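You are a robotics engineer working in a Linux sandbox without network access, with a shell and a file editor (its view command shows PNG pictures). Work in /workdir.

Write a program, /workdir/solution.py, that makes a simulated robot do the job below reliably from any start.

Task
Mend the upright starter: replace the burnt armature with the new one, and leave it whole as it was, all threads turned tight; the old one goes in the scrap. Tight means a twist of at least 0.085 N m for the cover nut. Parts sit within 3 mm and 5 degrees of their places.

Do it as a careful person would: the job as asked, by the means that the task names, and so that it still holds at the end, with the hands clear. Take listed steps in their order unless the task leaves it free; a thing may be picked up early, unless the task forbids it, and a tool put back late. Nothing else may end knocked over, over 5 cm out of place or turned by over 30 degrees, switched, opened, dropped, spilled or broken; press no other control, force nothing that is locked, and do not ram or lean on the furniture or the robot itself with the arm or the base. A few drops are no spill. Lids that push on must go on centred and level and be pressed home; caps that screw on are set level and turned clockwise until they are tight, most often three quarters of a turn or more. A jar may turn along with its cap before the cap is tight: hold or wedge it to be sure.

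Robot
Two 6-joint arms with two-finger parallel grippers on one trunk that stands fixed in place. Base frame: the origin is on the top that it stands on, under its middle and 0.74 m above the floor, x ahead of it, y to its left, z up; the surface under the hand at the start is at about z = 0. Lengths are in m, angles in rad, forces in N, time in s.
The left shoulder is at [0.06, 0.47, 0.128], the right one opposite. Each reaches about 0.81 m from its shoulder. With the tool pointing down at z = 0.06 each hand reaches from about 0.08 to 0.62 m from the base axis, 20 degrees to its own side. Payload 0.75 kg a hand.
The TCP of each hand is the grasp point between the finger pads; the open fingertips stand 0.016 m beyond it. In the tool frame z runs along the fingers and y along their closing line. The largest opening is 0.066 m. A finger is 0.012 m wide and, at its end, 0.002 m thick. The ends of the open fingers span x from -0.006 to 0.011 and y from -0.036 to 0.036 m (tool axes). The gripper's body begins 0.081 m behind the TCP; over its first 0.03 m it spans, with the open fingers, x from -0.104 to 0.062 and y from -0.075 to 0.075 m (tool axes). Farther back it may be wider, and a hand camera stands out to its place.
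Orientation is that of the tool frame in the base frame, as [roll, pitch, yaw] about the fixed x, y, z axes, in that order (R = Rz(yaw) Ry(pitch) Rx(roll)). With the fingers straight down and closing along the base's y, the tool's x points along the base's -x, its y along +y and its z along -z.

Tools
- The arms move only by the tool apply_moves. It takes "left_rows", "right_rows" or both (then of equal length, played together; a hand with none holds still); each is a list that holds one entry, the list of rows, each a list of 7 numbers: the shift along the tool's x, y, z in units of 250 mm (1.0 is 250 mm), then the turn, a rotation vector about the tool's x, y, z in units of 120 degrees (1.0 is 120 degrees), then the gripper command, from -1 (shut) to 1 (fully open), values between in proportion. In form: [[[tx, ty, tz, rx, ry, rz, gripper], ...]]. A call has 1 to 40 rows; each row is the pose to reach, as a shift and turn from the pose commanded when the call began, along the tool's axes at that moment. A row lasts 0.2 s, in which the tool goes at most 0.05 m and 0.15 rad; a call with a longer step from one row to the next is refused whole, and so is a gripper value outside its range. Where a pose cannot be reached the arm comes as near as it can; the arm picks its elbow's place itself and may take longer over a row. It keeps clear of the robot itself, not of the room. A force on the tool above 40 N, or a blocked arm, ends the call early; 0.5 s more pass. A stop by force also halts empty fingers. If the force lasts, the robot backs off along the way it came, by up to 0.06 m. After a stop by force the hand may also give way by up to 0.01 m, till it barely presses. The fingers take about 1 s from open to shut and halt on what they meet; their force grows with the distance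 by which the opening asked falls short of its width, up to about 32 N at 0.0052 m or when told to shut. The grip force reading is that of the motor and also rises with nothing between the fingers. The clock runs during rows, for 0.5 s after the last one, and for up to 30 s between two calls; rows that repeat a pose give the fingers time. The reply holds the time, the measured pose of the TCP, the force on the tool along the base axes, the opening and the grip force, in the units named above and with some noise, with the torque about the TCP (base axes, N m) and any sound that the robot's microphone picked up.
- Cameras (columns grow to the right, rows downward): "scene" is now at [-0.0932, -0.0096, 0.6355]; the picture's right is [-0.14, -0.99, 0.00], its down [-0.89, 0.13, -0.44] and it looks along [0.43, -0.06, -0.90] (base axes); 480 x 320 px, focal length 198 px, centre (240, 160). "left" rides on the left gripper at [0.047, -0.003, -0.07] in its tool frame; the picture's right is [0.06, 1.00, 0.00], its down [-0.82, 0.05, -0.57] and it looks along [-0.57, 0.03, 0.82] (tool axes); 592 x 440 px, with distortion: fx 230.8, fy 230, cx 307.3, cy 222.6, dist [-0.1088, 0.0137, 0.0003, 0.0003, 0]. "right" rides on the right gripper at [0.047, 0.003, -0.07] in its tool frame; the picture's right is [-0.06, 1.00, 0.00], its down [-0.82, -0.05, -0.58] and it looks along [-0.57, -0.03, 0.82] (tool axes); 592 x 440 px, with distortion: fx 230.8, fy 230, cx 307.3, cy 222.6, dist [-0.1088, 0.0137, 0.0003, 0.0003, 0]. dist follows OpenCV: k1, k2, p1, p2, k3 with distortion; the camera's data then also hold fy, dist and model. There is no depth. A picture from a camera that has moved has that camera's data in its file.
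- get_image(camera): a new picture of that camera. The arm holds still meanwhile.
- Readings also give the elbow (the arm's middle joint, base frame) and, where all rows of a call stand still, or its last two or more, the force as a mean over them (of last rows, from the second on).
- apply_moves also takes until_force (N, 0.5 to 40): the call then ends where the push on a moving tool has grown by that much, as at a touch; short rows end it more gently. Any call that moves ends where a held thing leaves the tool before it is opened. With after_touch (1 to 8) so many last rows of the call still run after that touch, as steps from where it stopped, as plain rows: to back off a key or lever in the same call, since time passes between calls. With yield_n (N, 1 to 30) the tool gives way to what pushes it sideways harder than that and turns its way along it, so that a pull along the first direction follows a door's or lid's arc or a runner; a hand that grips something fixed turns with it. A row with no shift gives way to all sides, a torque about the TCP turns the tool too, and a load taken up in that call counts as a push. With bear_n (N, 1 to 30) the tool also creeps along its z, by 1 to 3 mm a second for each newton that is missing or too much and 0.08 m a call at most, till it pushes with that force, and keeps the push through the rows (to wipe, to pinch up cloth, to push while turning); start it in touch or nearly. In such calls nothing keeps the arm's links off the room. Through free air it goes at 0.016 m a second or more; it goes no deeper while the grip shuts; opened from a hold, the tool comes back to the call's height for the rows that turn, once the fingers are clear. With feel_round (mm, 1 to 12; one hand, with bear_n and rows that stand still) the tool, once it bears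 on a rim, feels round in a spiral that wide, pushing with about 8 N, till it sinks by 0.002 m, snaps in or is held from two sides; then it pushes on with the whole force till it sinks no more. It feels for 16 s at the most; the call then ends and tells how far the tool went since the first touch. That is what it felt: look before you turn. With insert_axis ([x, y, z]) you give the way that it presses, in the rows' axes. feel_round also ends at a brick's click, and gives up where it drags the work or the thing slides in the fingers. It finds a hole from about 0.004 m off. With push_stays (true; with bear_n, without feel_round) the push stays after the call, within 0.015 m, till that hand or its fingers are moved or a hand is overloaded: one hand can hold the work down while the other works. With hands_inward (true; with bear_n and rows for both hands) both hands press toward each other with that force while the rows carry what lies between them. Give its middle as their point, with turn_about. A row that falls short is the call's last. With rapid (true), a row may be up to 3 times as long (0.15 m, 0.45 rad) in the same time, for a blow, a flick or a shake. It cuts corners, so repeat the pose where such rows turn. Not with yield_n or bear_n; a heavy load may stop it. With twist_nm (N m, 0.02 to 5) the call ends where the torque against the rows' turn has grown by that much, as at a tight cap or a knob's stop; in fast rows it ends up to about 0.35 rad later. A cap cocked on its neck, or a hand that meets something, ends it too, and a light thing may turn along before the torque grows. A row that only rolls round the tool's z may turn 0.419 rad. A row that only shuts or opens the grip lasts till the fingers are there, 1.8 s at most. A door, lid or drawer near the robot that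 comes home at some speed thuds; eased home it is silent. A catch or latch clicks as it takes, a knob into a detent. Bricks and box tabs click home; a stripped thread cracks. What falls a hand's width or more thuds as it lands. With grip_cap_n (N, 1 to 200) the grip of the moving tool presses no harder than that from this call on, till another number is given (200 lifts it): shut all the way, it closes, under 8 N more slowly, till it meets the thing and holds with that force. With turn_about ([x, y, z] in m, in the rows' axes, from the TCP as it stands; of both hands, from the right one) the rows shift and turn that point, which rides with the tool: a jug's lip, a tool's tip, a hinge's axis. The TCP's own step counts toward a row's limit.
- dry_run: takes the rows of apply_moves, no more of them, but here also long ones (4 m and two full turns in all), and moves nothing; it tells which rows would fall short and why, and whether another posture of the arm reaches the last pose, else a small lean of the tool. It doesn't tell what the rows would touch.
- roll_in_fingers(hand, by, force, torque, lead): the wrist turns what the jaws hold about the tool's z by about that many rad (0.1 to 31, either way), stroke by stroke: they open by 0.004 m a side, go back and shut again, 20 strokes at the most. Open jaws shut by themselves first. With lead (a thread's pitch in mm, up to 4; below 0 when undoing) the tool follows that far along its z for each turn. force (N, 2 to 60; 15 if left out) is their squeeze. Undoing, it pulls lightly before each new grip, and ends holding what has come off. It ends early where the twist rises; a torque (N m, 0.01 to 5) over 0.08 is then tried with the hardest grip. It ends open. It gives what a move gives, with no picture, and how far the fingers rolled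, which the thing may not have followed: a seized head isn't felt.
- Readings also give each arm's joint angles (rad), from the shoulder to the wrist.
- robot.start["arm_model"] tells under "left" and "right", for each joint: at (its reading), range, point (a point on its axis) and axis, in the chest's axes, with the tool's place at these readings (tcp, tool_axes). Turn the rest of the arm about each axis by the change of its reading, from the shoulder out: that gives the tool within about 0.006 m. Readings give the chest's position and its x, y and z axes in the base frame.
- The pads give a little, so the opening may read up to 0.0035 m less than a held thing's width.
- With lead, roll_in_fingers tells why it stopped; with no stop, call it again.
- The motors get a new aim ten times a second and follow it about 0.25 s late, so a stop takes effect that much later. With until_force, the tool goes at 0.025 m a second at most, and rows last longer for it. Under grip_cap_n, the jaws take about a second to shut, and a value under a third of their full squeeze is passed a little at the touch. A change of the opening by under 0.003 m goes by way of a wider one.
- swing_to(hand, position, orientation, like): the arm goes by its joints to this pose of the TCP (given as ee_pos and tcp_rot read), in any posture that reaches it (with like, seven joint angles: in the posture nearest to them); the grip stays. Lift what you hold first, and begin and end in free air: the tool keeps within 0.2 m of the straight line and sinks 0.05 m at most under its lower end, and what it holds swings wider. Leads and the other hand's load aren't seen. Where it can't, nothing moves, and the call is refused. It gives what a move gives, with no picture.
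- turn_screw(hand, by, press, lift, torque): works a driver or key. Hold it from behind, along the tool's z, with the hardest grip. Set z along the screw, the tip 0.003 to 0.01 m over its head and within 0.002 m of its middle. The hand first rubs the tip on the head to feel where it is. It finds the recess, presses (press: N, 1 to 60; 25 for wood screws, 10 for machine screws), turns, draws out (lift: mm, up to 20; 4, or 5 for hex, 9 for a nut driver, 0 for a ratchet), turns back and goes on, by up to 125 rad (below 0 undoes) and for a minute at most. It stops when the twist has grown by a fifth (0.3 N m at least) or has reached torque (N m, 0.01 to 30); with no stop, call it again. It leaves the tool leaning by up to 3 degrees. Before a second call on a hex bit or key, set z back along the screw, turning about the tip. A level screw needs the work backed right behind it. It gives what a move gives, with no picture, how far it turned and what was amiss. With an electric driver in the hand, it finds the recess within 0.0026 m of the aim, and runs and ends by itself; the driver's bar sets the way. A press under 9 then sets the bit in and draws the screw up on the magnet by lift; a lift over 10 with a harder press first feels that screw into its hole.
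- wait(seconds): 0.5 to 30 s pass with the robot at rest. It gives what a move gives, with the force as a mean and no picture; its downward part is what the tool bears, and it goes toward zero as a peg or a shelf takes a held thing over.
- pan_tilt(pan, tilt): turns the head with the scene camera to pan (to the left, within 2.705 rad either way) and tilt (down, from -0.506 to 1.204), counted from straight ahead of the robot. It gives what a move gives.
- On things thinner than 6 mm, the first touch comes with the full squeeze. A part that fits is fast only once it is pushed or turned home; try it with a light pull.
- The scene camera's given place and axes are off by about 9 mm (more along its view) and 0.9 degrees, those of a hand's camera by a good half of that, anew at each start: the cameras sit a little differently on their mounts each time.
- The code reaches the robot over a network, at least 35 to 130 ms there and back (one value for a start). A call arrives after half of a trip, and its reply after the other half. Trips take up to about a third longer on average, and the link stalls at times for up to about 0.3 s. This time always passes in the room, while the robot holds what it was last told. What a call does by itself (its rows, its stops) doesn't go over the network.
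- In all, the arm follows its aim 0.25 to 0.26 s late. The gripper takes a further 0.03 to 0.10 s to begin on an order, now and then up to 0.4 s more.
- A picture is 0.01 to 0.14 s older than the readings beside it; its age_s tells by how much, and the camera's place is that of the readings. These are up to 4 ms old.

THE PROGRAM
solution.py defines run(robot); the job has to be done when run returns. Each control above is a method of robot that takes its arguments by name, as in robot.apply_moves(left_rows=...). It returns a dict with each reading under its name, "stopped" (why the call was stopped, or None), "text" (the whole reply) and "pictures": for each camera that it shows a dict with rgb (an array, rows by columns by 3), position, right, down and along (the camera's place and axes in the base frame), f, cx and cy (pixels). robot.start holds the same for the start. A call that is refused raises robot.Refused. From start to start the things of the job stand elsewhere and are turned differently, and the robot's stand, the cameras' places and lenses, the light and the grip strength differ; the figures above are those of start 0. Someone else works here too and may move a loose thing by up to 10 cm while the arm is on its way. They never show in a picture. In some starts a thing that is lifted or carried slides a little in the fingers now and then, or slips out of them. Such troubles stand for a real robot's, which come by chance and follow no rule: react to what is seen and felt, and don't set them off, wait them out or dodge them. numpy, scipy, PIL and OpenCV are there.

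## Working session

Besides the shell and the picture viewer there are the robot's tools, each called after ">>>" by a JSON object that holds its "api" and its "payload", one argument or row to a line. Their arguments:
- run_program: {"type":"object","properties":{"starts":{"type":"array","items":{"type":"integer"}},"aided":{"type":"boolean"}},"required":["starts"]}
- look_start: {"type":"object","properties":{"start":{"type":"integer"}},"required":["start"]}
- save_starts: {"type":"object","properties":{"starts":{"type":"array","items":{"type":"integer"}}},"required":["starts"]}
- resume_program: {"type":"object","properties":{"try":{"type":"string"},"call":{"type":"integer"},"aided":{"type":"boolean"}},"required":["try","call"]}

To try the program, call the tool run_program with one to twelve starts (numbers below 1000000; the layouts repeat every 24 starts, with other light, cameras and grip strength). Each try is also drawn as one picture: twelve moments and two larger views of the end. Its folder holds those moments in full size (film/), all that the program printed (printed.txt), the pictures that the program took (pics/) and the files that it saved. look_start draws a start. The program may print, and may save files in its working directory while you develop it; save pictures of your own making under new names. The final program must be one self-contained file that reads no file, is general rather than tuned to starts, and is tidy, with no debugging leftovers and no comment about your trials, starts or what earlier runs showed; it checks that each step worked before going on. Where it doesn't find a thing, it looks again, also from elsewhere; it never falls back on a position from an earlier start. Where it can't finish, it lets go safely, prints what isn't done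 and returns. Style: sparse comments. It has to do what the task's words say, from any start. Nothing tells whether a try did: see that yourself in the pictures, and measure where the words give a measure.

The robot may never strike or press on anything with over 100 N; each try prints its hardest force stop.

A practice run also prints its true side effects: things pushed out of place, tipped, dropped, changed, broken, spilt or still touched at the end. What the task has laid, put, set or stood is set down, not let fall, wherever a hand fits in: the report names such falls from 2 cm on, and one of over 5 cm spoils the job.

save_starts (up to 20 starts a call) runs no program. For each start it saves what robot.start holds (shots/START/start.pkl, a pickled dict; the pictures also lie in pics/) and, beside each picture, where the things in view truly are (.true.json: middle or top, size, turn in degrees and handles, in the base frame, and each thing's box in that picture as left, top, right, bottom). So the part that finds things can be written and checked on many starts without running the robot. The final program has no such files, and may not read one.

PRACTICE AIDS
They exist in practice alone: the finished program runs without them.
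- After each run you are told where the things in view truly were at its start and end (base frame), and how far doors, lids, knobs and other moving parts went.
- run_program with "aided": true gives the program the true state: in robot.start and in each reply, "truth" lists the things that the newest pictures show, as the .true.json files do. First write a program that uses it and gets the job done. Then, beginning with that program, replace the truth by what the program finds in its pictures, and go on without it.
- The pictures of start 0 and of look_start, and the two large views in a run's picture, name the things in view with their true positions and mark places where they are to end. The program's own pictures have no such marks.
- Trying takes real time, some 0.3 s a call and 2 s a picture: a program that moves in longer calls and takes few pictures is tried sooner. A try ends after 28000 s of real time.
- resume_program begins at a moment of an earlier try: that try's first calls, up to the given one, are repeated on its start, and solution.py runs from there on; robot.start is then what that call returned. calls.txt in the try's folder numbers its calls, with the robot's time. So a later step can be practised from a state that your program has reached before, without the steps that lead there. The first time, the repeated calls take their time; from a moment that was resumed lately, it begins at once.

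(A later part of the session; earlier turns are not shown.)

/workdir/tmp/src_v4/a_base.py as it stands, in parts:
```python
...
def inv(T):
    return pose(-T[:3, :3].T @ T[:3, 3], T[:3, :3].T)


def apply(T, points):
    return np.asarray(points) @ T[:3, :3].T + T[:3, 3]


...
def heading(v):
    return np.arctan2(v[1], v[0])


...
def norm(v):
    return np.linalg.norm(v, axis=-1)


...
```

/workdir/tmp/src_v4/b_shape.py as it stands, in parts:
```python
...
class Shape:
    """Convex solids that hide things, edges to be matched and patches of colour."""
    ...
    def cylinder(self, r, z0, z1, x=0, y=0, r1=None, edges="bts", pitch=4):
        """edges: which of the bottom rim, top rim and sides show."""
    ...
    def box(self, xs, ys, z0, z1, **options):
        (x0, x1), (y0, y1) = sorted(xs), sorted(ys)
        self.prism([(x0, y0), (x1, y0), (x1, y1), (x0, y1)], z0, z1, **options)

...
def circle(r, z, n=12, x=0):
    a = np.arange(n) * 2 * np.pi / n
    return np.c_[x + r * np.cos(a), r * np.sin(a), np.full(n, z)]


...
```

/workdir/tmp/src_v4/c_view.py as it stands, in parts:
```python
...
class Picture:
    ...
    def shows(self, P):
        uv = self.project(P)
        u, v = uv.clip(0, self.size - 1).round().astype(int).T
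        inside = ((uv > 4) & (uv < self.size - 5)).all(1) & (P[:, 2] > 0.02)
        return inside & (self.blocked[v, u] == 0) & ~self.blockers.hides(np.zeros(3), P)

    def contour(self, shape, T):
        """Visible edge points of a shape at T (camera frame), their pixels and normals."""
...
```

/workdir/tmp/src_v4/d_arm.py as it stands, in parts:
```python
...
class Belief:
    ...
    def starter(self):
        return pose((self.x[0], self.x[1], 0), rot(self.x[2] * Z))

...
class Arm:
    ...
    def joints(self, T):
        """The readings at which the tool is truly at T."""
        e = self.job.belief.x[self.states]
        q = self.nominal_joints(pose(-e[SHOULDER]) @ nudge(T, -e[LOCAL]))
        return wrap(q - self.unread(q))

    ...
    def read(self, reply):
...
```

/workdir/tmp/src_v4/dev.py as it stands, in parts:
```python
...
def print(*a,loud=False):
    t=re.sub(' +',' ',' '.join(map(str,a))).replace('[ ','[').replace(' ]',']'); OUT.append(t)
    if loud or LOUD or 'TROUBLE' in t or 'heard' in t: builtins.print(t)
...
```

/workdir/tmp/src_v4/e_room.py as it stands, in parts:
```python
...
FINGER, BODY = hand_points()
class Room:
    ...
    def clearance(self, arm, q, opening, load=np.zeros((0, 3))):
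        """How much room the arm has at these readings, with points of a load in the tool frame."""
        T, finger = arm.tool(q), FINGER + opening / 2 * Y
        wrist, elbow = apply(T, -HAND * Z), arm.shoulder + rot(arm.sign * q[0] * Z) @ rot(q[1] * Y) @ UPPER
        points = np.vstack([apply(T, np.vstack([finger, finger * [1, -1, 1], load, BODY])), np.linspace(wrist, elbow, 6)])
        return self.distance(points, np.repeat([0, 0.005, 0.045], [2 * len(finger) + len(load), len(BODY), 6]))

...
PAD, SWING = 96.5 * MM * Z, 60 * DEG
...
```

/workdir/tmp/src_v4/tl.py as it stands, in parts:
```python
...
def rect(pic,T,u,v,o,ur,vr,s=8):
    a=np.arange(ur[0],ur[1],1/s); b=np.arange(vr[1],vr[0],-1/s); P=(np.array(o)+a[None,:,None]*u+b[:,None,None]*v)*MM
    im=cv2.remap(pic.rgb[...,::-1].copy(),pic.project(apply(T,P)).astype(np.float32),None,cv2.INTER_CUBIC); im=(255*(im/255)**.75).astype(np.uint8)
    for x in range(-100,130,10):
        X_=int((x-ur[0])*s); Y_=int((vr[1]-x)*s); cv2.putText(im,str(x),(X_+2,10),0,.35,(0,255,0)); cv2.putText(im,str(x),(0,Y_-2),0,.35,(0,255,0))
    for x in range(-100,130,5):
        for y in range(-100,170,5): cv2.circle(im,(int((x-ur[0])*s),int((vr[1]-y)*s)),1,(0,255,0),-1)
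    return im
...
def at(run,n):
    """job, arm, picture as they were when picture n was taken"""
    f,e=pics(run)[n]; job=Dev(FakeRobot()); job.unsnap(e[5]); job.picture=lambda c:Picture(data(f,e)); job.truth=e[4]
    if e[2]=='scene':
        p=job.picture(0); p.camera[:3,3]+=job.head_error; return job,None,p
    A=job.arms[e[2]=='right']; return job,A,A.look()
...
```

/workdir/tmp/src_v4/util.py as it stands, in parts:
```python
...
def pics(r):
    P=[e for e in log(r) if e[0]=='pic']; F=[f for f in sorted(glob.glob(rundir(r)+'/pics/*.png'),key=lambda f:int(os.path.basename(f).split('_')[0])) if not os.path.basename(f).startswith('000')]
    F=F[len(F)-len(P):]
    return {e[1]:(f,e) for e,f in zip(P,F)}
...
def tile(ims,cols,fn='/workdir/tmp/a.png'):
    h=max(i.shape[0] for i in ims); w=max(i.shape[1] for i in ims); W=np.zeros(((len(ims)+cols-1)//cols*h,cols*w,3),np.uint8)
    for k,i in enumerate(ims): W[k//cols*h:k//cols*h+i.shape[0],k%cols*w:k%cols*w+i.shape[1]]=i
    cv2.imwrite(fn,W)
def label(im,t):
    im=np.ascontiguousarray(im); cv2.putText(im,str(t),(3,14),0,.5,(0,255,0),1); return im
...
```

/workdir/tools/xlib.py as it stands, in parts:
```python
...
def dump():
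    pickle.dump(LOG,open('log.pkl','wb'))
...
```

View /workdir/tmp/a.png

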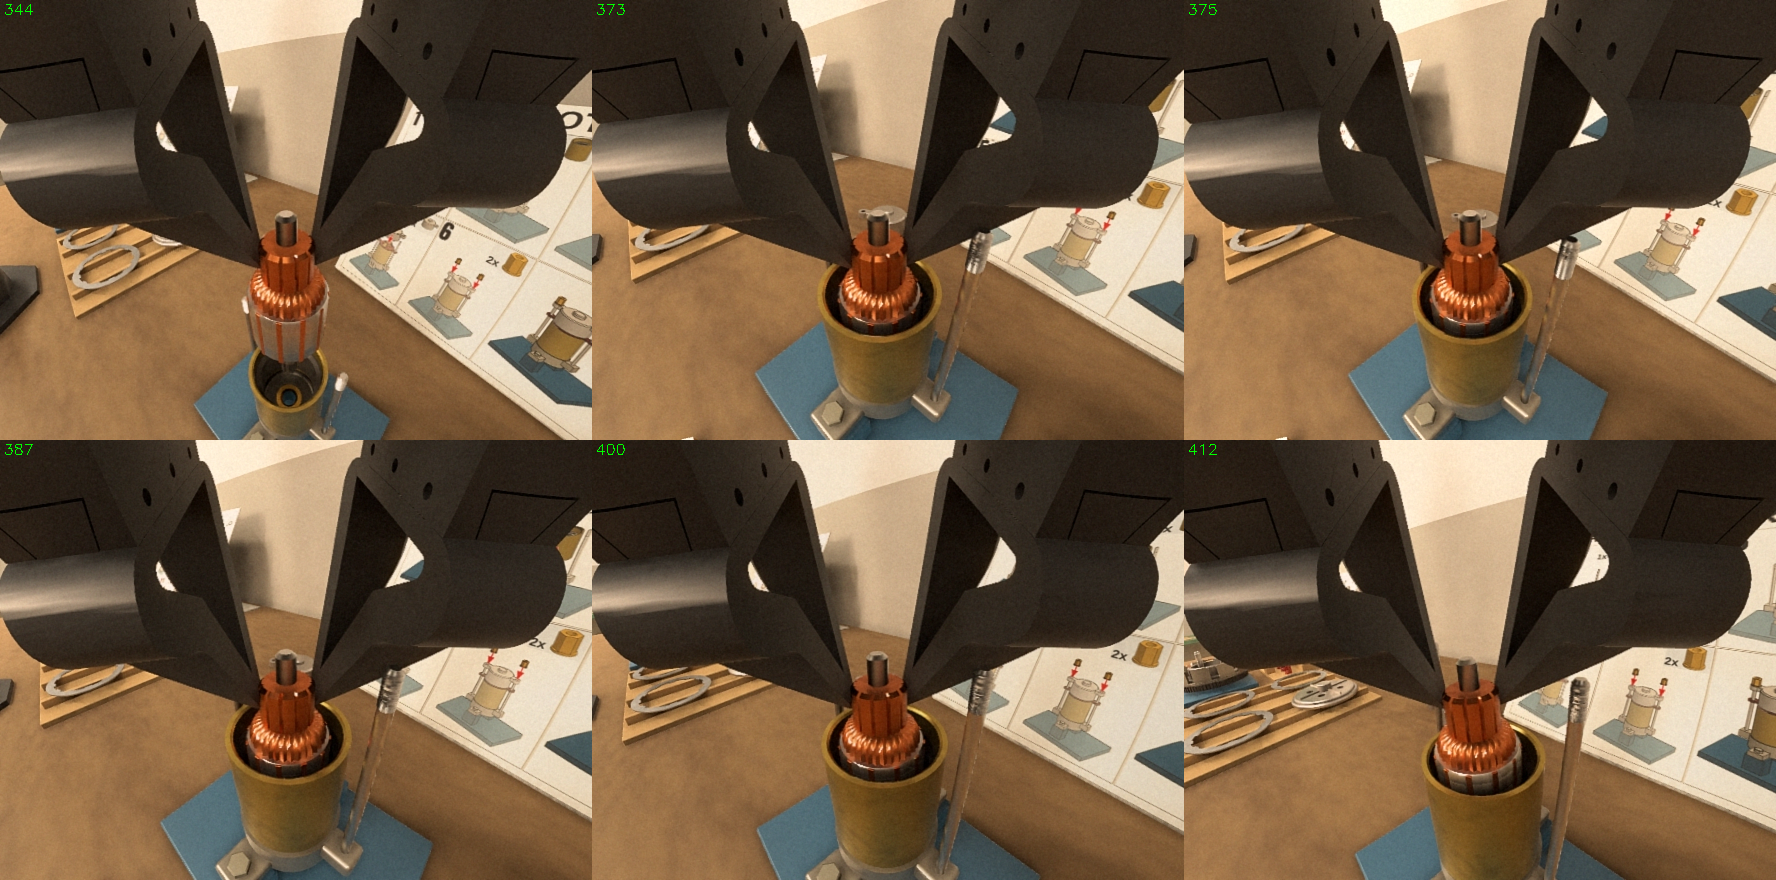

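```bash
cd /workdir/src; cat > t34.py <<'EOF'
from tl import *
import glob
def info(run,n):
    job,A,pic=at(run,n); part=A.held
    seat=job.belief.starter()@part.seat; T=seat@inv(A.hold); q=A.joints(T)
    tilt=np.degrees(np.arccos(-T[2,2])); S=inv(job.belief.starter())@T
    room=job.room(); f=FINGER+A.opening/2*Y; P=apply(S,np.vstack([f,f*[1,-1,1]]))
    stud=min((norm(P[:,:2]-[k*.035,0])-.0024)[P[:,2]<.159].min() for k in(-1,1))
    B=apply(S,BODY); 
    print(run,n,A.side[0],'tilt %.0f'%tilt,'toolz heading in starter %.0f'%np.degrees(heading(S[:3,2])),'clear %.1f'%(1e3*room.clearance(A,q,A.opening)),'stud %.1f'%(1e3*stud),'lowest %.1f'%(1e3*P[:,2].min()),'q',q, 'pad',(apply(A.hold,PAD)*1e3).round(1))
if __name__=='__main__':
  for d in sorted(glob.glob('/workdir/runs/02[0-3]_start*')):
    run=d.split('/')[-1]
    try: L=open(d+'/out.txt').read().split('\n')
    except Exception: continue
    i=[k for k,l in enumerate(L) if 'MARK install 5' in l]
    if not i: continue
    L=L[i[0]+1:]; j=[k for k,l in enumerate(L) if 'MARK' in l]; L=L[:j[0]] if j else L
    k=[k for k,l in enumerate(L) if ' aimed ' in l]
    if not k: continue
    n=int(L[k[0]-1].split()[0]); 
    try: info(run,n)
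    except Exception as e: print(run,'err',e); continue
    print('      shorts',[l.split()[2] for l in L if ' short ' in l])
EOF
python t34.py
```

```text
020_start1 260 r tilt 14 toolz heading in starter -45 clear 2.1 stud 4.6 lowest 120.2 q [1.01 0.49 1.18 0.04 1.23 -0.03] pad [6. -0. 12.9]
 shorts ['0.00']
020_start10 240 r tilt 16 toolz heading in starter -179 clear 0.7 stud 12.9 lowest 116.5 q [1.21 0.49 1.22 0.25 1.26 2.29] pad [3.4 0. 9.8]
 shorts ['0.00']
020_start11 299 l tilt 39 toolz heading in starter -90 clear -0.3 stud 9.5 lowest 115.5 q [1.27 0.31 1.64 -0.73 1.09 -1.56] pad [3.3 0.1 9.4]
 shorts ['0.00']
020_start12 246 r tilt 21 toolz heading in starter -16 clear -0.4 stud 3.5 lowest 115.4 q [1.35 0.56 1.14 -0.13 1.06 -2.88] pad [3.5 -0.2 9.]
 shorts ['0.00']
020_start13 273 r tilt 38 toolz heading in starter -15 clear 0.8 stud 3.3 lowest 116.6 q [1.04 0.61 1.13 0.27 0.81 -0.56] pad [4. -0. 10.4]
 shorts ['0.00']
020_start16 288 r tilt 24 toolz heading in starter 15 clear 1.5 stud 3.4 lowest 117.3 q [1.22 0.4 1.39 0.27 1.06 2.32] pad [2.6 0.1 10.7]
 shorts ['0.00', '0.00']
020_start17 262 r tilt 40 toolz heading in starter 15 clear 1.5 stud 3.3 lowest 118.3 q [1.03 0.25 1.71 0.41 0.54 -0.71] pad [5.5 -0. 11.4]
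 shorts ['0.00']
020_start3 300 l tilt 18 toolz heading in starter -74 clear -0.1 stud 4.7 lowest 115.7 q [1.15 0.57 1.1 -0.34 1.45 -1.61] pad [2.5 0.1 8.7]
 shorts ['0.00', '0.00']
020_start4 266 l tilt 18 toolz heading in starter -180 clear 1.8 stud 12.6 lowest 117.6 q [1. 0.52 1.17 0.16 1.21 2.52] pad [3.4 -0. 11.]
 shorts ['0.00', '0.00']
020_start7 299 l tilt 14 toolz heading in starter 1 clear 1.2 stud 13.9 lowest 117.0 q [1. 0.54 1.12 0.12 1.23 2.79] pad [1.6 -0. 9.8]
 shorts ['0.00']
020_start8 238 l tilt 28 toolz heading in starter 16 clear 0.8 stud 2.6 lowest 118.8 q [1.34 0.4 1.4 -0.34 1.7 -0.65] pad [2.5 -0.1 12.5]
 shorts ['0.00', '0.00']
021_start10 255 r tilt 17 toolz heading in starter -2 clear 1.7 stud 12.8 lowest 117.5 q [1.21 0.48 1.24 0.25 1.24 2.28] pad [3. -0.1 10.8]
 shorts ['-0.1']
021_start16 257 r tilt 24 toolz heading in starter 15 clear -0.5 stud 3.4 lowest 115.2 q [1.22 0.41 1.39 0.28 1.06 2.32] pad [2.9 0.2 8.5]
 shorts ['0.6']
021_start18 372 r tilt 28 toolz heading in starter 15 clear 1.8 stud 3.7 lowest 118.6 q [1.03 0.65 0.99 0.06 1. -0.09] pad [3.7 0. 12.7]
 shorts ['53.1', '30.9', '37.1', '41.1', '0.3']
021_start19 238 l tilt 18 toolz heading in starter -165 clear 0.7 stud 3.6 lowest 116.5 q [1.35 0.31 1.51 -0.08 1.64 -0.43] pad [2.4 -0.2 9.5]
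 shorts ['32.5', '32.7', '32.6', '32.8', '0.1']
021_start20 242 r tilt 35 toolz heading in starter -105 clear 1.8 stud 6.3 lowest 117.6 q [1.17 0.56 1.19 0.24 0.83 2.69] pad [1.6 -0.2 10.6]
 shorts ['21.3', '8.6', '6.6', '0.2']
021_start21 256 r tilt 42 toolz heading in starter -135 clear -2.4 stud -0.6 lowest 114.2 q [0.93 0.66 1.08 0.62 0.83 2.25] pad [3.9 -0. 8.1]
 shorts ['39.4', '29.0', '28.8', '30.2', '33.2', '29.3', '30.0', '32.1', '26.9', '31.0', '70.9', '63.6', '46.5', '2.6']
021_start22 248 l tilt 13 toolz heading in starter -91 clear 1.0 stud 5.4 lowest 116.8 q [1.2 0.26 1.57 -0.01 1.55 0.01] pad [1.6 -0. 9.4]
 shorts ['0.1']
021_start23 262 r tilt 29 toolz heading in starter -0 clear 2.8 stud 12.8 lowest 118.6 q [1.22 0.6 1.07 0.05 0.94 -0.05] pad [4.9 -0. 12.]
 shorts ['-0.8']
021_start6 498 l tilt 25 toolz heading in starter -89 clear -0.3 stud 5.2 lowest 115.5 q [1.09 0.26 1.62 -0.33 0.89 -2.25] pad [4. -0. 9.6]
 shorts ['0.6']
022_start28 347 l tilt 20 toolz heading in starter 17 clear 1.0 stud 3.6 lowest 116.8 q [1.03 0.48 1.25 0.07 1.09 2.82] pad [2.9 0.2 10.3]
 shorts ['1.5']
022_start30 318 l tilt 28 toolz heading in starter 15 clear 0.2 stud 2.7 lowest 116.0 q [0.81 0.27 1.61 0.47 0.93 2.1] pad [4.3 -0.1 10.3]
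 shorts ['3.6', '2.2']
022_start32 269 l tilt 26 toolz heading in starter -166 clear 0.1 stud 3.2 lowest 115.9 q [1.33 0.38 1.44 -0.33 1.65 -0.64] pad [3.1 -0.1 9.5]
 shorts ['1.7', '1.3']
022_start35 276 l tilt 45 toolz heading in starter -15 clear 0.9 stud 2.7 lowest 117.1 q [0.72 0.25 1.78 0.94 0.93 1.52] pad [1.4 0. 9.5]
 shorts ['31.5', '31.8', '31.7', '-0.1']
022_start37 288 l tilt 46 toolz heading in starter -60 clear -2.8 stud -1.0 lowest 113.8 q [1.23 0.52 1.36 -0.78 1.54 1.93] pad [3.4 0.1 7.]
 shorts ['32.9', '0.3']
022_start41 317 r tilt 19 toolz heading in starter 15 clear 1.5 stud 3.3 lowest 118.0 q [1.08 0.39 1.38 0.07 1.03 2.74] pad [3.7 -0. 11.6]
 shorts ['0.1']
022_start43 267 l tilt 60 toolz heading in starter -15 clear 0.6 stud 2.5 lowest 120.4 q [0.77 0.11 2.15 1.23 1.25 0.93] pad [0.5 0.1 12.6]
 shorts ['-1.1']
022_start44 257 r tilt 35 toolz heading in starter -91 clear -0.7 stud 7.0 lowest 115.1 q [1.12 0.61 1.12 0.41 0.95 2.31] pad [2.6 -0.3 8.5]
 shorts ['32.8', '34.3', '32.8', '32.4', '17.5', '1.7']
022_start45 352 l tilt 31 toolz heading in starter -89 clear -1.7 stud 6.0 lowest 114.1 q [0.92 0.12 1.86 -0.16 0.63 -2.83] pad [3.8 0.1 8.]
 shorts ['1.6']
022_start46 306 l tilt 8 toolz heading in starter -47 clear 0.0 stud 1.8 lowest 117.7 q [1.15 0.17 1.68 0.09 1.41 0.72] pad [1. 0.1 10.1]
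 shorts ['0.9']
022_start47 251 r tilt 32 toolz heading in starter -15 clear 2.0 stud 3.9 lowest 118.0 q [1.27 0.59 1.11 -0.15 0.9 0.34] pad [4.9 0.1 11.4]
 shorts ['-0.5']
023_start100 286 l tilt 32 toolz heading in starter -105 clear -3.0 stud 5.1 lowest 112.8 q [1.23 0.5 1.3 -0.54 1.09 -1.99] pad [5. -0.2 7.1]
 shorts ['3.6']
023_start101 249 r tilt 23 toolz heading in starter 178 clear 1.4 stud 12.1 lowest 117.2 q [1.21 0.24 1.62 0.16 0.94 2.7] pad [4.5 -0.1 11.5]
 shorts ['1.3']
023_start102 286 l tilt 34 toolz heading in starter -89 clear -0.5 stud 7.8 lowest 115.4 q [1.14 0.21 1.74 -0.55 0.75 -2.04] pad [3.7 0.1 9.5]
 shorts ['0.9']
023_start103 284 l tilt 13 toolz heading in starter 4 clear 0.7 stud 14.4 lowest 116.5 q [1. 0.55 1.1 0.11 1.25 2.79] pad [1.5 0.2 9.4]
 shorts ['0.3']
023_start104 252 l tilt 18 toolz heading in starter 14 clear 0.9 stud 4.0 lowest 116.7 q [1.29 0.3 1.52 -0.25 1.54 -0.67] pad [2.3 -0.1 9.9]
 shorts ['0.6']
023_start105 259 l tilt 24 toolz heading in starter 15 clear 0.7 stud 3.3 lowest 116.5 q [1.42 0.15 1.77 -0.35 0.89 -2.33] pad [4.1 -0.1 10.5]
 shorts ['1.2']
023_start106 251 r tilt 26 toolz heading in starter -1 clear 0.4 stud 12.1 lowest 116.2 q [1.16 0.42 1.39 0.42 1.08 2.14] pad [3.6 -0.1 10.2]
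 shorts ['1.6']
023_start107 302 l tilt 49 toolz heading in starter -15 clear 0.6 stud 2.8 lowest 116.4 q [0.7 0.25 1.82 1.05 0.93 1.41] pad [2.1 0. 8.9]
 shorts ['-0.5']
023_start96 252 l tilt 11 toolz heading in starter -151 clear 2.5 stud 11.0 lowest 118.3 q [1.14 0.19 1.65 0.11 1.44 -2.68] pad [5.3 0. 11.]
 shorts ['0.4']
023_start98 258 r tilt 19 toolz heading in starter 133 clear -3.0 stud -1.2 lowest 114.8 q [1.19 0.47 1.27 -0.28 1.13 -2.56] pad [2.8 0. 8.1]
 shorts ['13.0', '17.4', '18.7', '24.4', '18.6', '19.1', '22.0', '16.6', '21.0', '19.9', '34.1', '1.8']
023_start99 344 r tilt 24 toolz heading in starter -46 clear -1.2 stud 0.6 lowest 117.2 q [1.11 0.49 1.24 -0.15 1.02 0.34] pad [4.7 0.1 10.5]
 shorts ['5.8', '5.7', '7.4', '13.0', '15.8', '17.4', '1.6']
```

```bash
cd /workdir/src; python - <<'EOF'
from tl import *
ims=[]
for n in (301,303,307):
    job,A,pic=at('023_start97',n)
    fr=Shape(); fr.cylinder(60,0,30,x=15); fr.cylinder(32,30,250,x=10)
    s=1.5; im=cv2.resize(pic.rgb,None,fx=s,fy=s,interpolation=cv2.INTER_CUBIC); im=(255*(im/255)**.6).astype(np.uint8)
    for u,v in pic.contour(fr,inv(pic.camera))[1]: cv2.circle(im,(int((u+.5)*s),int((v+.5)*s)),2,(0,255,0),-1)
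    ims.append(label(im[::-1,::-1,::-1],n))
tile(ims,2)
EOF
grep -n "TROUBLE" -B8 -A12 ../runs/023_start103/out.txt | cut -c1-130;  grep -n "TROUBLE" -B8 -A6 ../runs/023_start102/out.txt | cut -c1-130
```

```text
109-278 lifted l z 16.0 err [-0.8 -1.3 1.1] [-0.4 0. -0.1] F [0.2, -0.4, -3.4] Tz 0.01 op 0.0209
110-279 held new armature 0.69 m 10 [7.97 0.52 -0.88] [-0.29 5.86 -0.16]
111-282 held new armature 0.56 m 3 [5.09 1.36 3.39] [-0.55 3.43 -0.67]
112-282 learn 0.76 m 3 [0.31 1.31 0.57] [-0.25 -0.04 -0.01]
113-284 held new armature 0.51 m 10 [10.58 -3.44 5.09] [1.77 6.7 1.01]
114-284 held new armature 0.50 m 4 [10.59 -3.55 5.36] [1.85 6.8 0.98]
115-284 learn 0.70 m 2 [-0.03 -0.07 -0.23] [-0.06 -0.13 -0.01]
116-292 aimed l z 114.6 err [-2.8 4.7 -2.4] [0.3 0.3 0.1] F [3.9, -4.2, -1.1] Tz -0.07 op 0.0209
117:292 TROUBLE the left arm doesn't reach
118-295 held new armature 0.54 m 12 [-12.57 2.21 -5.25] [-1.22 -7.74 -0.65]
119-295 held new armature 0.57 m 3 [-12.77 2.34 -5.87] [-1.29 -8.01 -0.77]
120-297 held new armature 0.58 m 3 [7.87 0.77 1.79] [-0.35 4.58 -0.31]
121-299 held new armature 0.57 m 0 [0.36 -0.88 -0.16] [0.43 0.14 0.22]
122-301 lower l z 30.7 err [-1.2 1.5 2.2] [0.6 0.4 0.] F [-4.0, 4.0, 4.3] Tz -0.16 op 0.0209
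123-302 lower l z 27.2 err [-2.4 2.2 0.2] [1. 1. 0.] F [-8.4, 6.7, 2.9] Tz 0.0 op 0.0209
124-303 lower l z 26.2 err [-2. 1.5 2.6] [0.7 0.8 0.2] F [6.7, -5.8, 0.6] Tz 0.02 op 0.0209
125-304 lower l z 22.3 err [-1.5 0.8 2.] [0.5 0.6 0.1] F [10.7, -9.3, -0.5] Tz 0.0 op 0.0209
126-305 lower l z 21.1 err [-2.4 1.7 2.7] [0.9 0.9 0.2] F [0.8, -0.6, 2.5] Tz 0.01 op 0.0209
127-306 lower l z 21.0 err [-3.6 2.8 4.4] [1.3 1.3 0.2] F [-11.3, 9.6, 2.5] Tz -0.09 op 0.0209
128-310 spot new armature 0.55 m 2 [-0.86 -0.87 -2.74] [-0.35 -0.21 0.13] 0.52 0.01
129-310 spot new armature 0.55 m 0 [-0.82 -1.03 -2.89] [-0.3 -0.69 0.17] 0.51 0.01
185-358 MARK install 2 t 753.7
186-360 spot end cover 0.59 m 0 [0.26 0.28 -0.16] [-0.06 -0.03 -0.09] 0.76 1.00
187-360 spot end cover 0.59 m 0 [0.25 0.25 -0.17] [-0.11 -0.01 -0.1] 0.76 1.00
188-363 round end cover l z 20.8 err [-0.3 0.1 0.2] [-0.1 0. -0.] F [0.8, -4.8, -1.6] Tz 0.0 op 0.0661
189-364 pinched l z 21.0 F [1.7, -8.7, 1.5] Tz -0.02 op 0.0511
190-365 lifted l z 33.9 err [0.3 0.6 -1.7] [0.3 -0.1 -0.1] F [0.4, -0.6, -2.0] Tz -0.01 op 0.0511
191-366 held end cover 0.59 m 0 [0.07 -0.01 0.37] [-0.08 -0.16 0.08]
192-367 STOPPED stopped in row 9 (left hand): the held thing left the tool; the commanded pose is now the measured one
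193:368 TROUBLE the left arm was stopped in row 9 (left hand): the held thing left the tool
194-374 search end cover 0.68 m 0 [-74.3 -28.47 -0.22] [0.09 0.02 33.]
195-376 spot end cover 0.01 m 3 [12.01 -6.91 0.54] [0.01 0.01 0.] -0.18 1.00
196-376 spot end cover 0.01 m 3 [10.16 -5.26 2.57] [4.01 5.29 -0.02] -0.18 0.99
197-378 learn 0.64 m 1 [0.41 0.07 0.17] [-0.09 0.06 -0.05]
198-378 spot end cover 0.36 m 22 [-2.72 5.83 -17.07] [9.43 -0.43 3.05] -0.25 0.99
199-378 spot end cover 0.35 m 37 [-3.36 6.53 -22.99] [10.24 -0.02 3.44] -0.30 0.98
```

View /workdir/tmp/a.png

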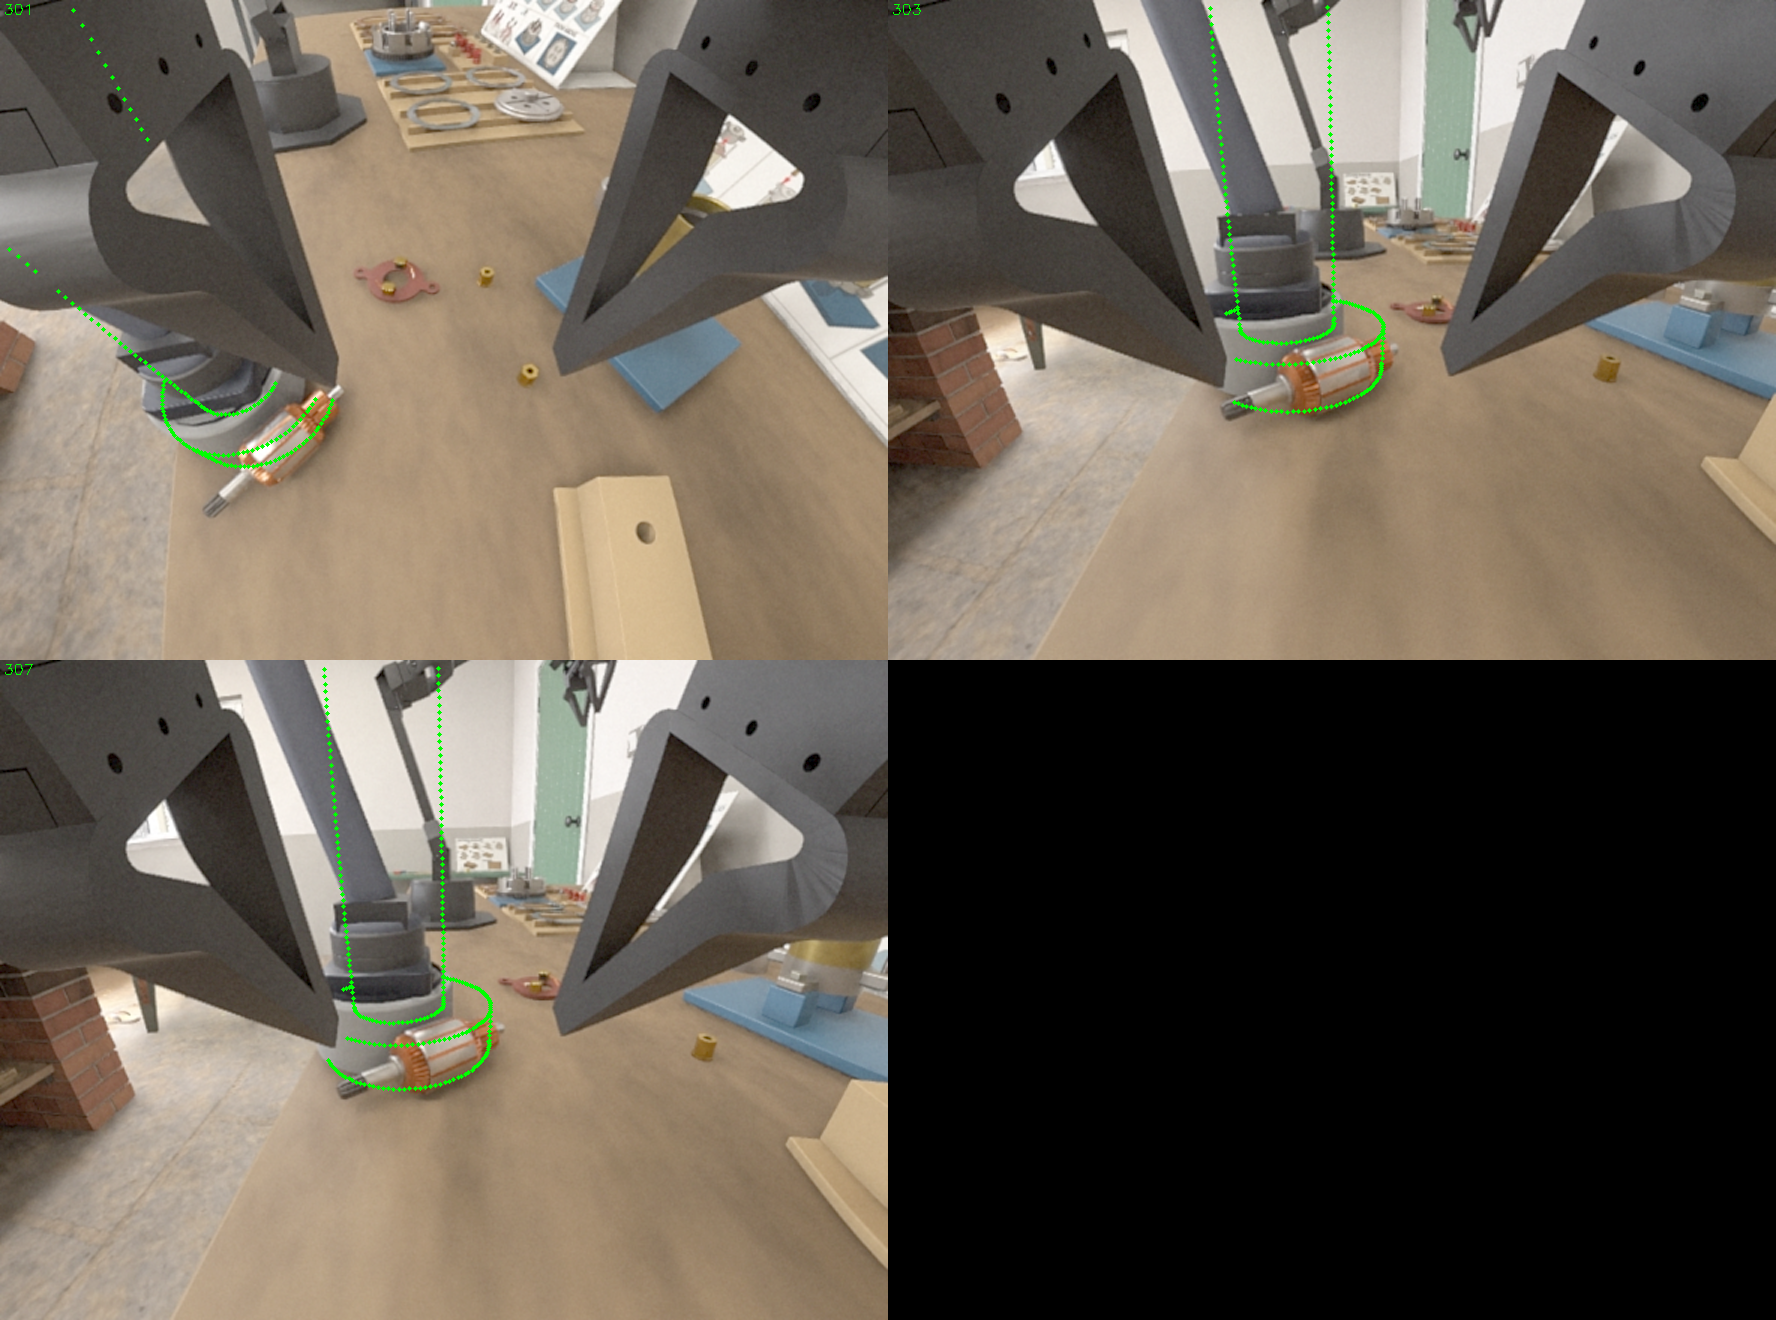

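```bash
cd /workdir/src; cat > t35.py <<'EOF'
from tl import *
import glob
def mast():
    s=Shape(); s.cylinder(46,0,33); s.box((-33,33),(-33,33),33,48); s.cylinder(32,48,75); return s
cands=[]
for run in ['023_start97','022_start35','023_start101','023_start98','022_start46','023_start107']:
    for n,(f,e) in pics(run).items():
        if e[2]=='scene': continue
        job,A,pic=at(run,n); P=apply(inv(pic.camera),np.array([[0,0,0.0],[0,0,.1],[0.04,0,.02],[0,0.04,.02],[0,-0.04,.02]]))
        if pic.shows(P).sum()>=4 and norm(P[0])<.3: cands.append((run,n,round(norm(P[0]),2),round(np.degrees(heading(pic.camera[:3,3])))))
print(cands)
pickle.dump(cands,open('/workdir/tmp/mast.pkl','wb'))
EOF
python t35.py
```

```text
[('023_start97', 303, np.float64(0.25), -81), ('023_start97', 307, np.float64(0.26), -81), ('023_start97', 311, np.float64(0.27), -81), ('023_start97', 315, np.float64(0.27), -81), ('023_start97', 319, np.float64(0.27), -81), ('023_start97', 323, np.float64(0.27), -81), ('023_start97', 327, np.float64(0.26), -81), ('023_start97', 331, np.float64(0.26), -81), ('022_start35', 363, np.float64(0.28), -5), ('022_start35', 373, np.float64(0.28), -5), ('023_start101', 224, np.float64(0.22), -32), ('023_start101', 228, np.float64(0.28), -88), ('023_start101', 243, np.float64(0.23), -80), ('023_start101', 280, np.float64(0.29), 5), ('023_start101', 314, np.float64(0.29), 17), ('023_start101', 343, np.float64(0.29), 19), ('023_start98', 254, np.float64(0.25), -9), ('022_start46', 416, np.float64(0.24), 81), ('022_start46', 597, np.float64(0.24), 82), ('022_start46', 719, np.float64(0.24), 81), ('022_start46', 783, np.float64(0.27), -79), ('023_start107', 248, np.float64(0.23), -24), ('023_start107', 338, np.float64(0.23), -24)]
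```

```bash
cd /workdir/src; cat > t36.py <<'EOF'
from tl import *
ims=[]
for run,n in (('023_start97',307),('022_start35',363),('023_start101',224),('023_start101',228),('022_start46',416),('023_start98',254)):
    job,A,pic=at(run,n); c=pic.camera[:3,3]; d=c*[1,1,0]/norm(c[:2]); u=np.cross(Z,d)
    ims.append(label(rect(pic,np.eye(4),u,Z,(0,0,0),(-80,80),(-30,170),s=3.5),'%s %d hd %.0f z %.2f'%(run,n,np.degrees(heading(c)),c[2])))
tile(ims,3)
EOF
python t36.py
```

```text
(no output)
```

View /workdir/tmp/a.png

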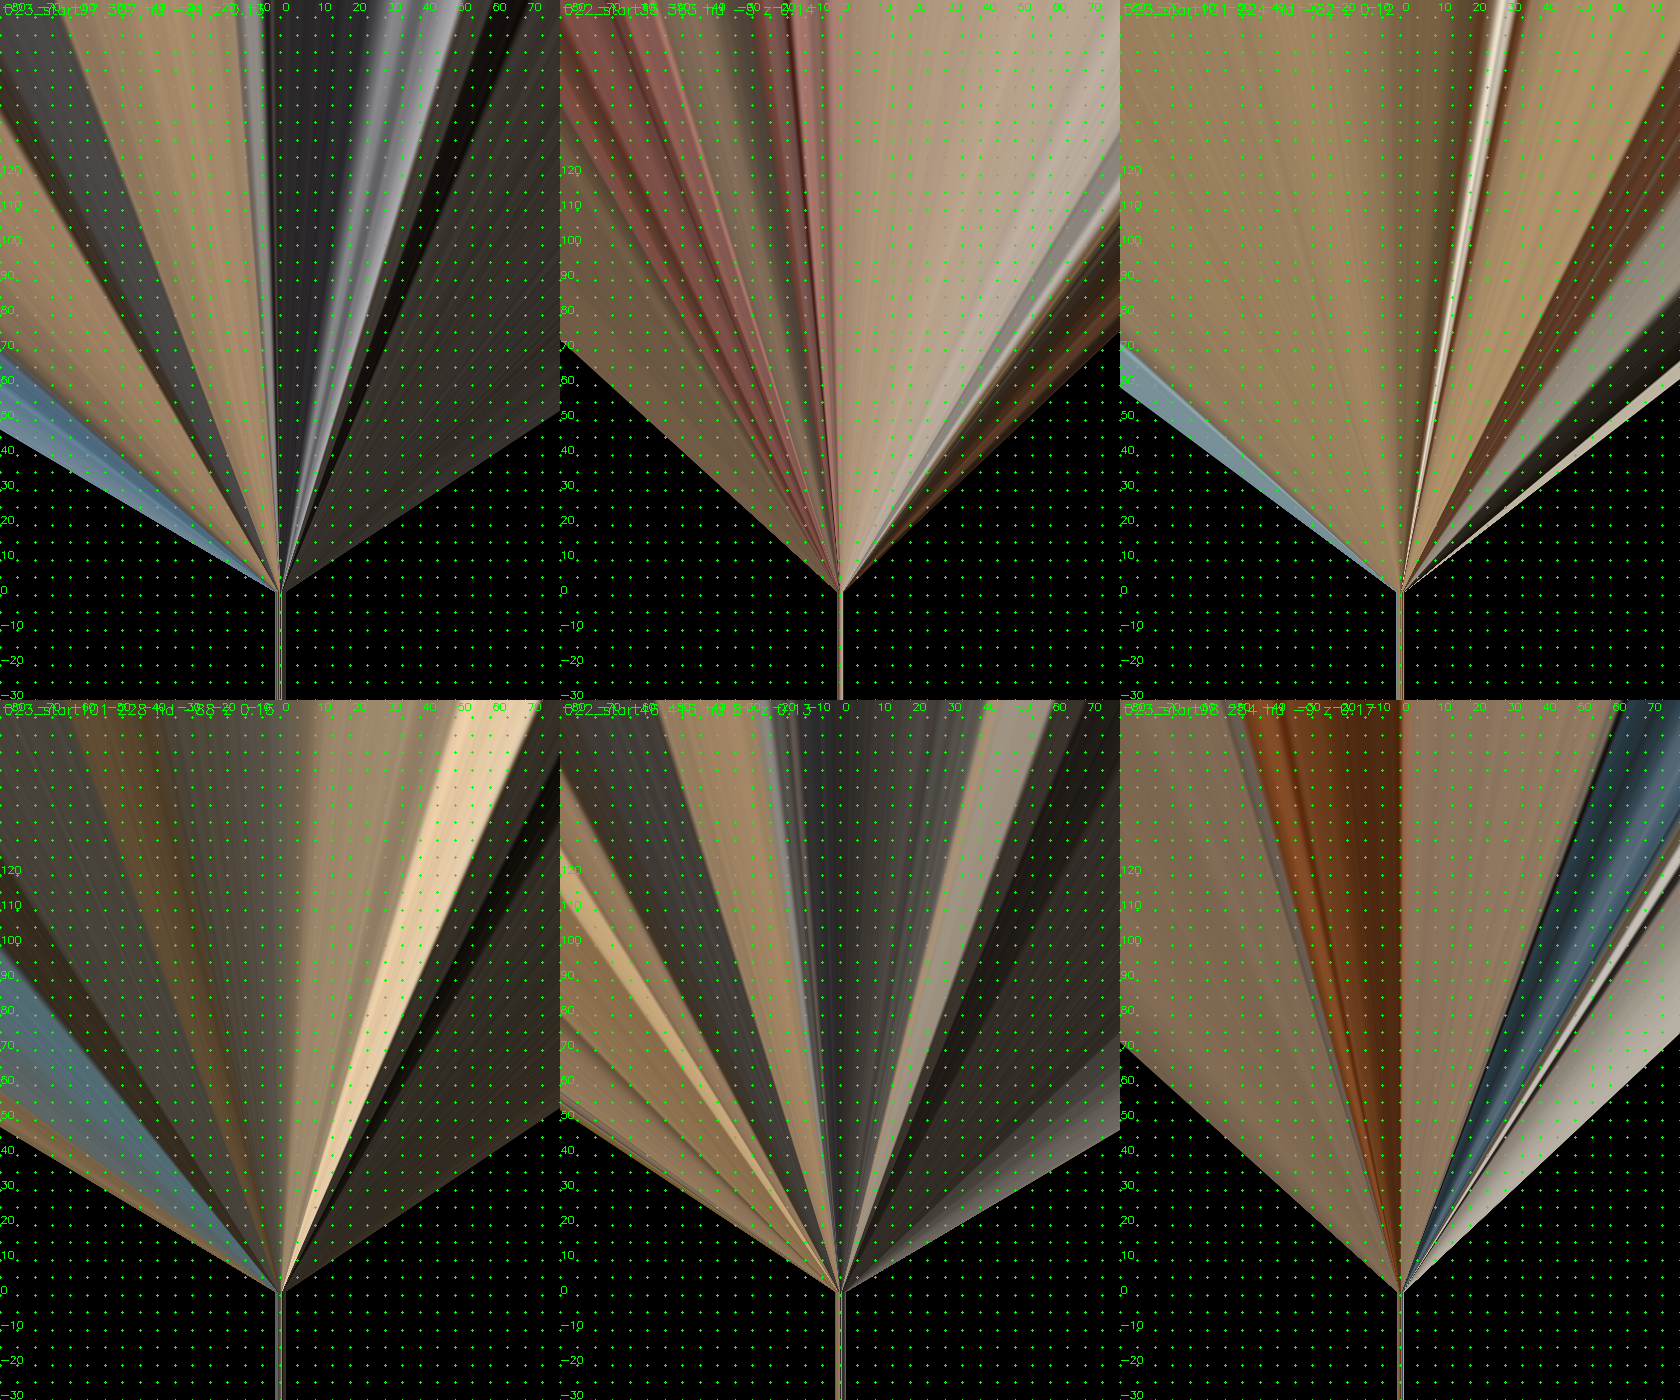

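```bash
cd /workdir/src; sed -i 's/rect(pic,np.eye(4),/rect(pic,inv(pic.camera),/' t36.py; python t36.py
```

```text
(no output)
```

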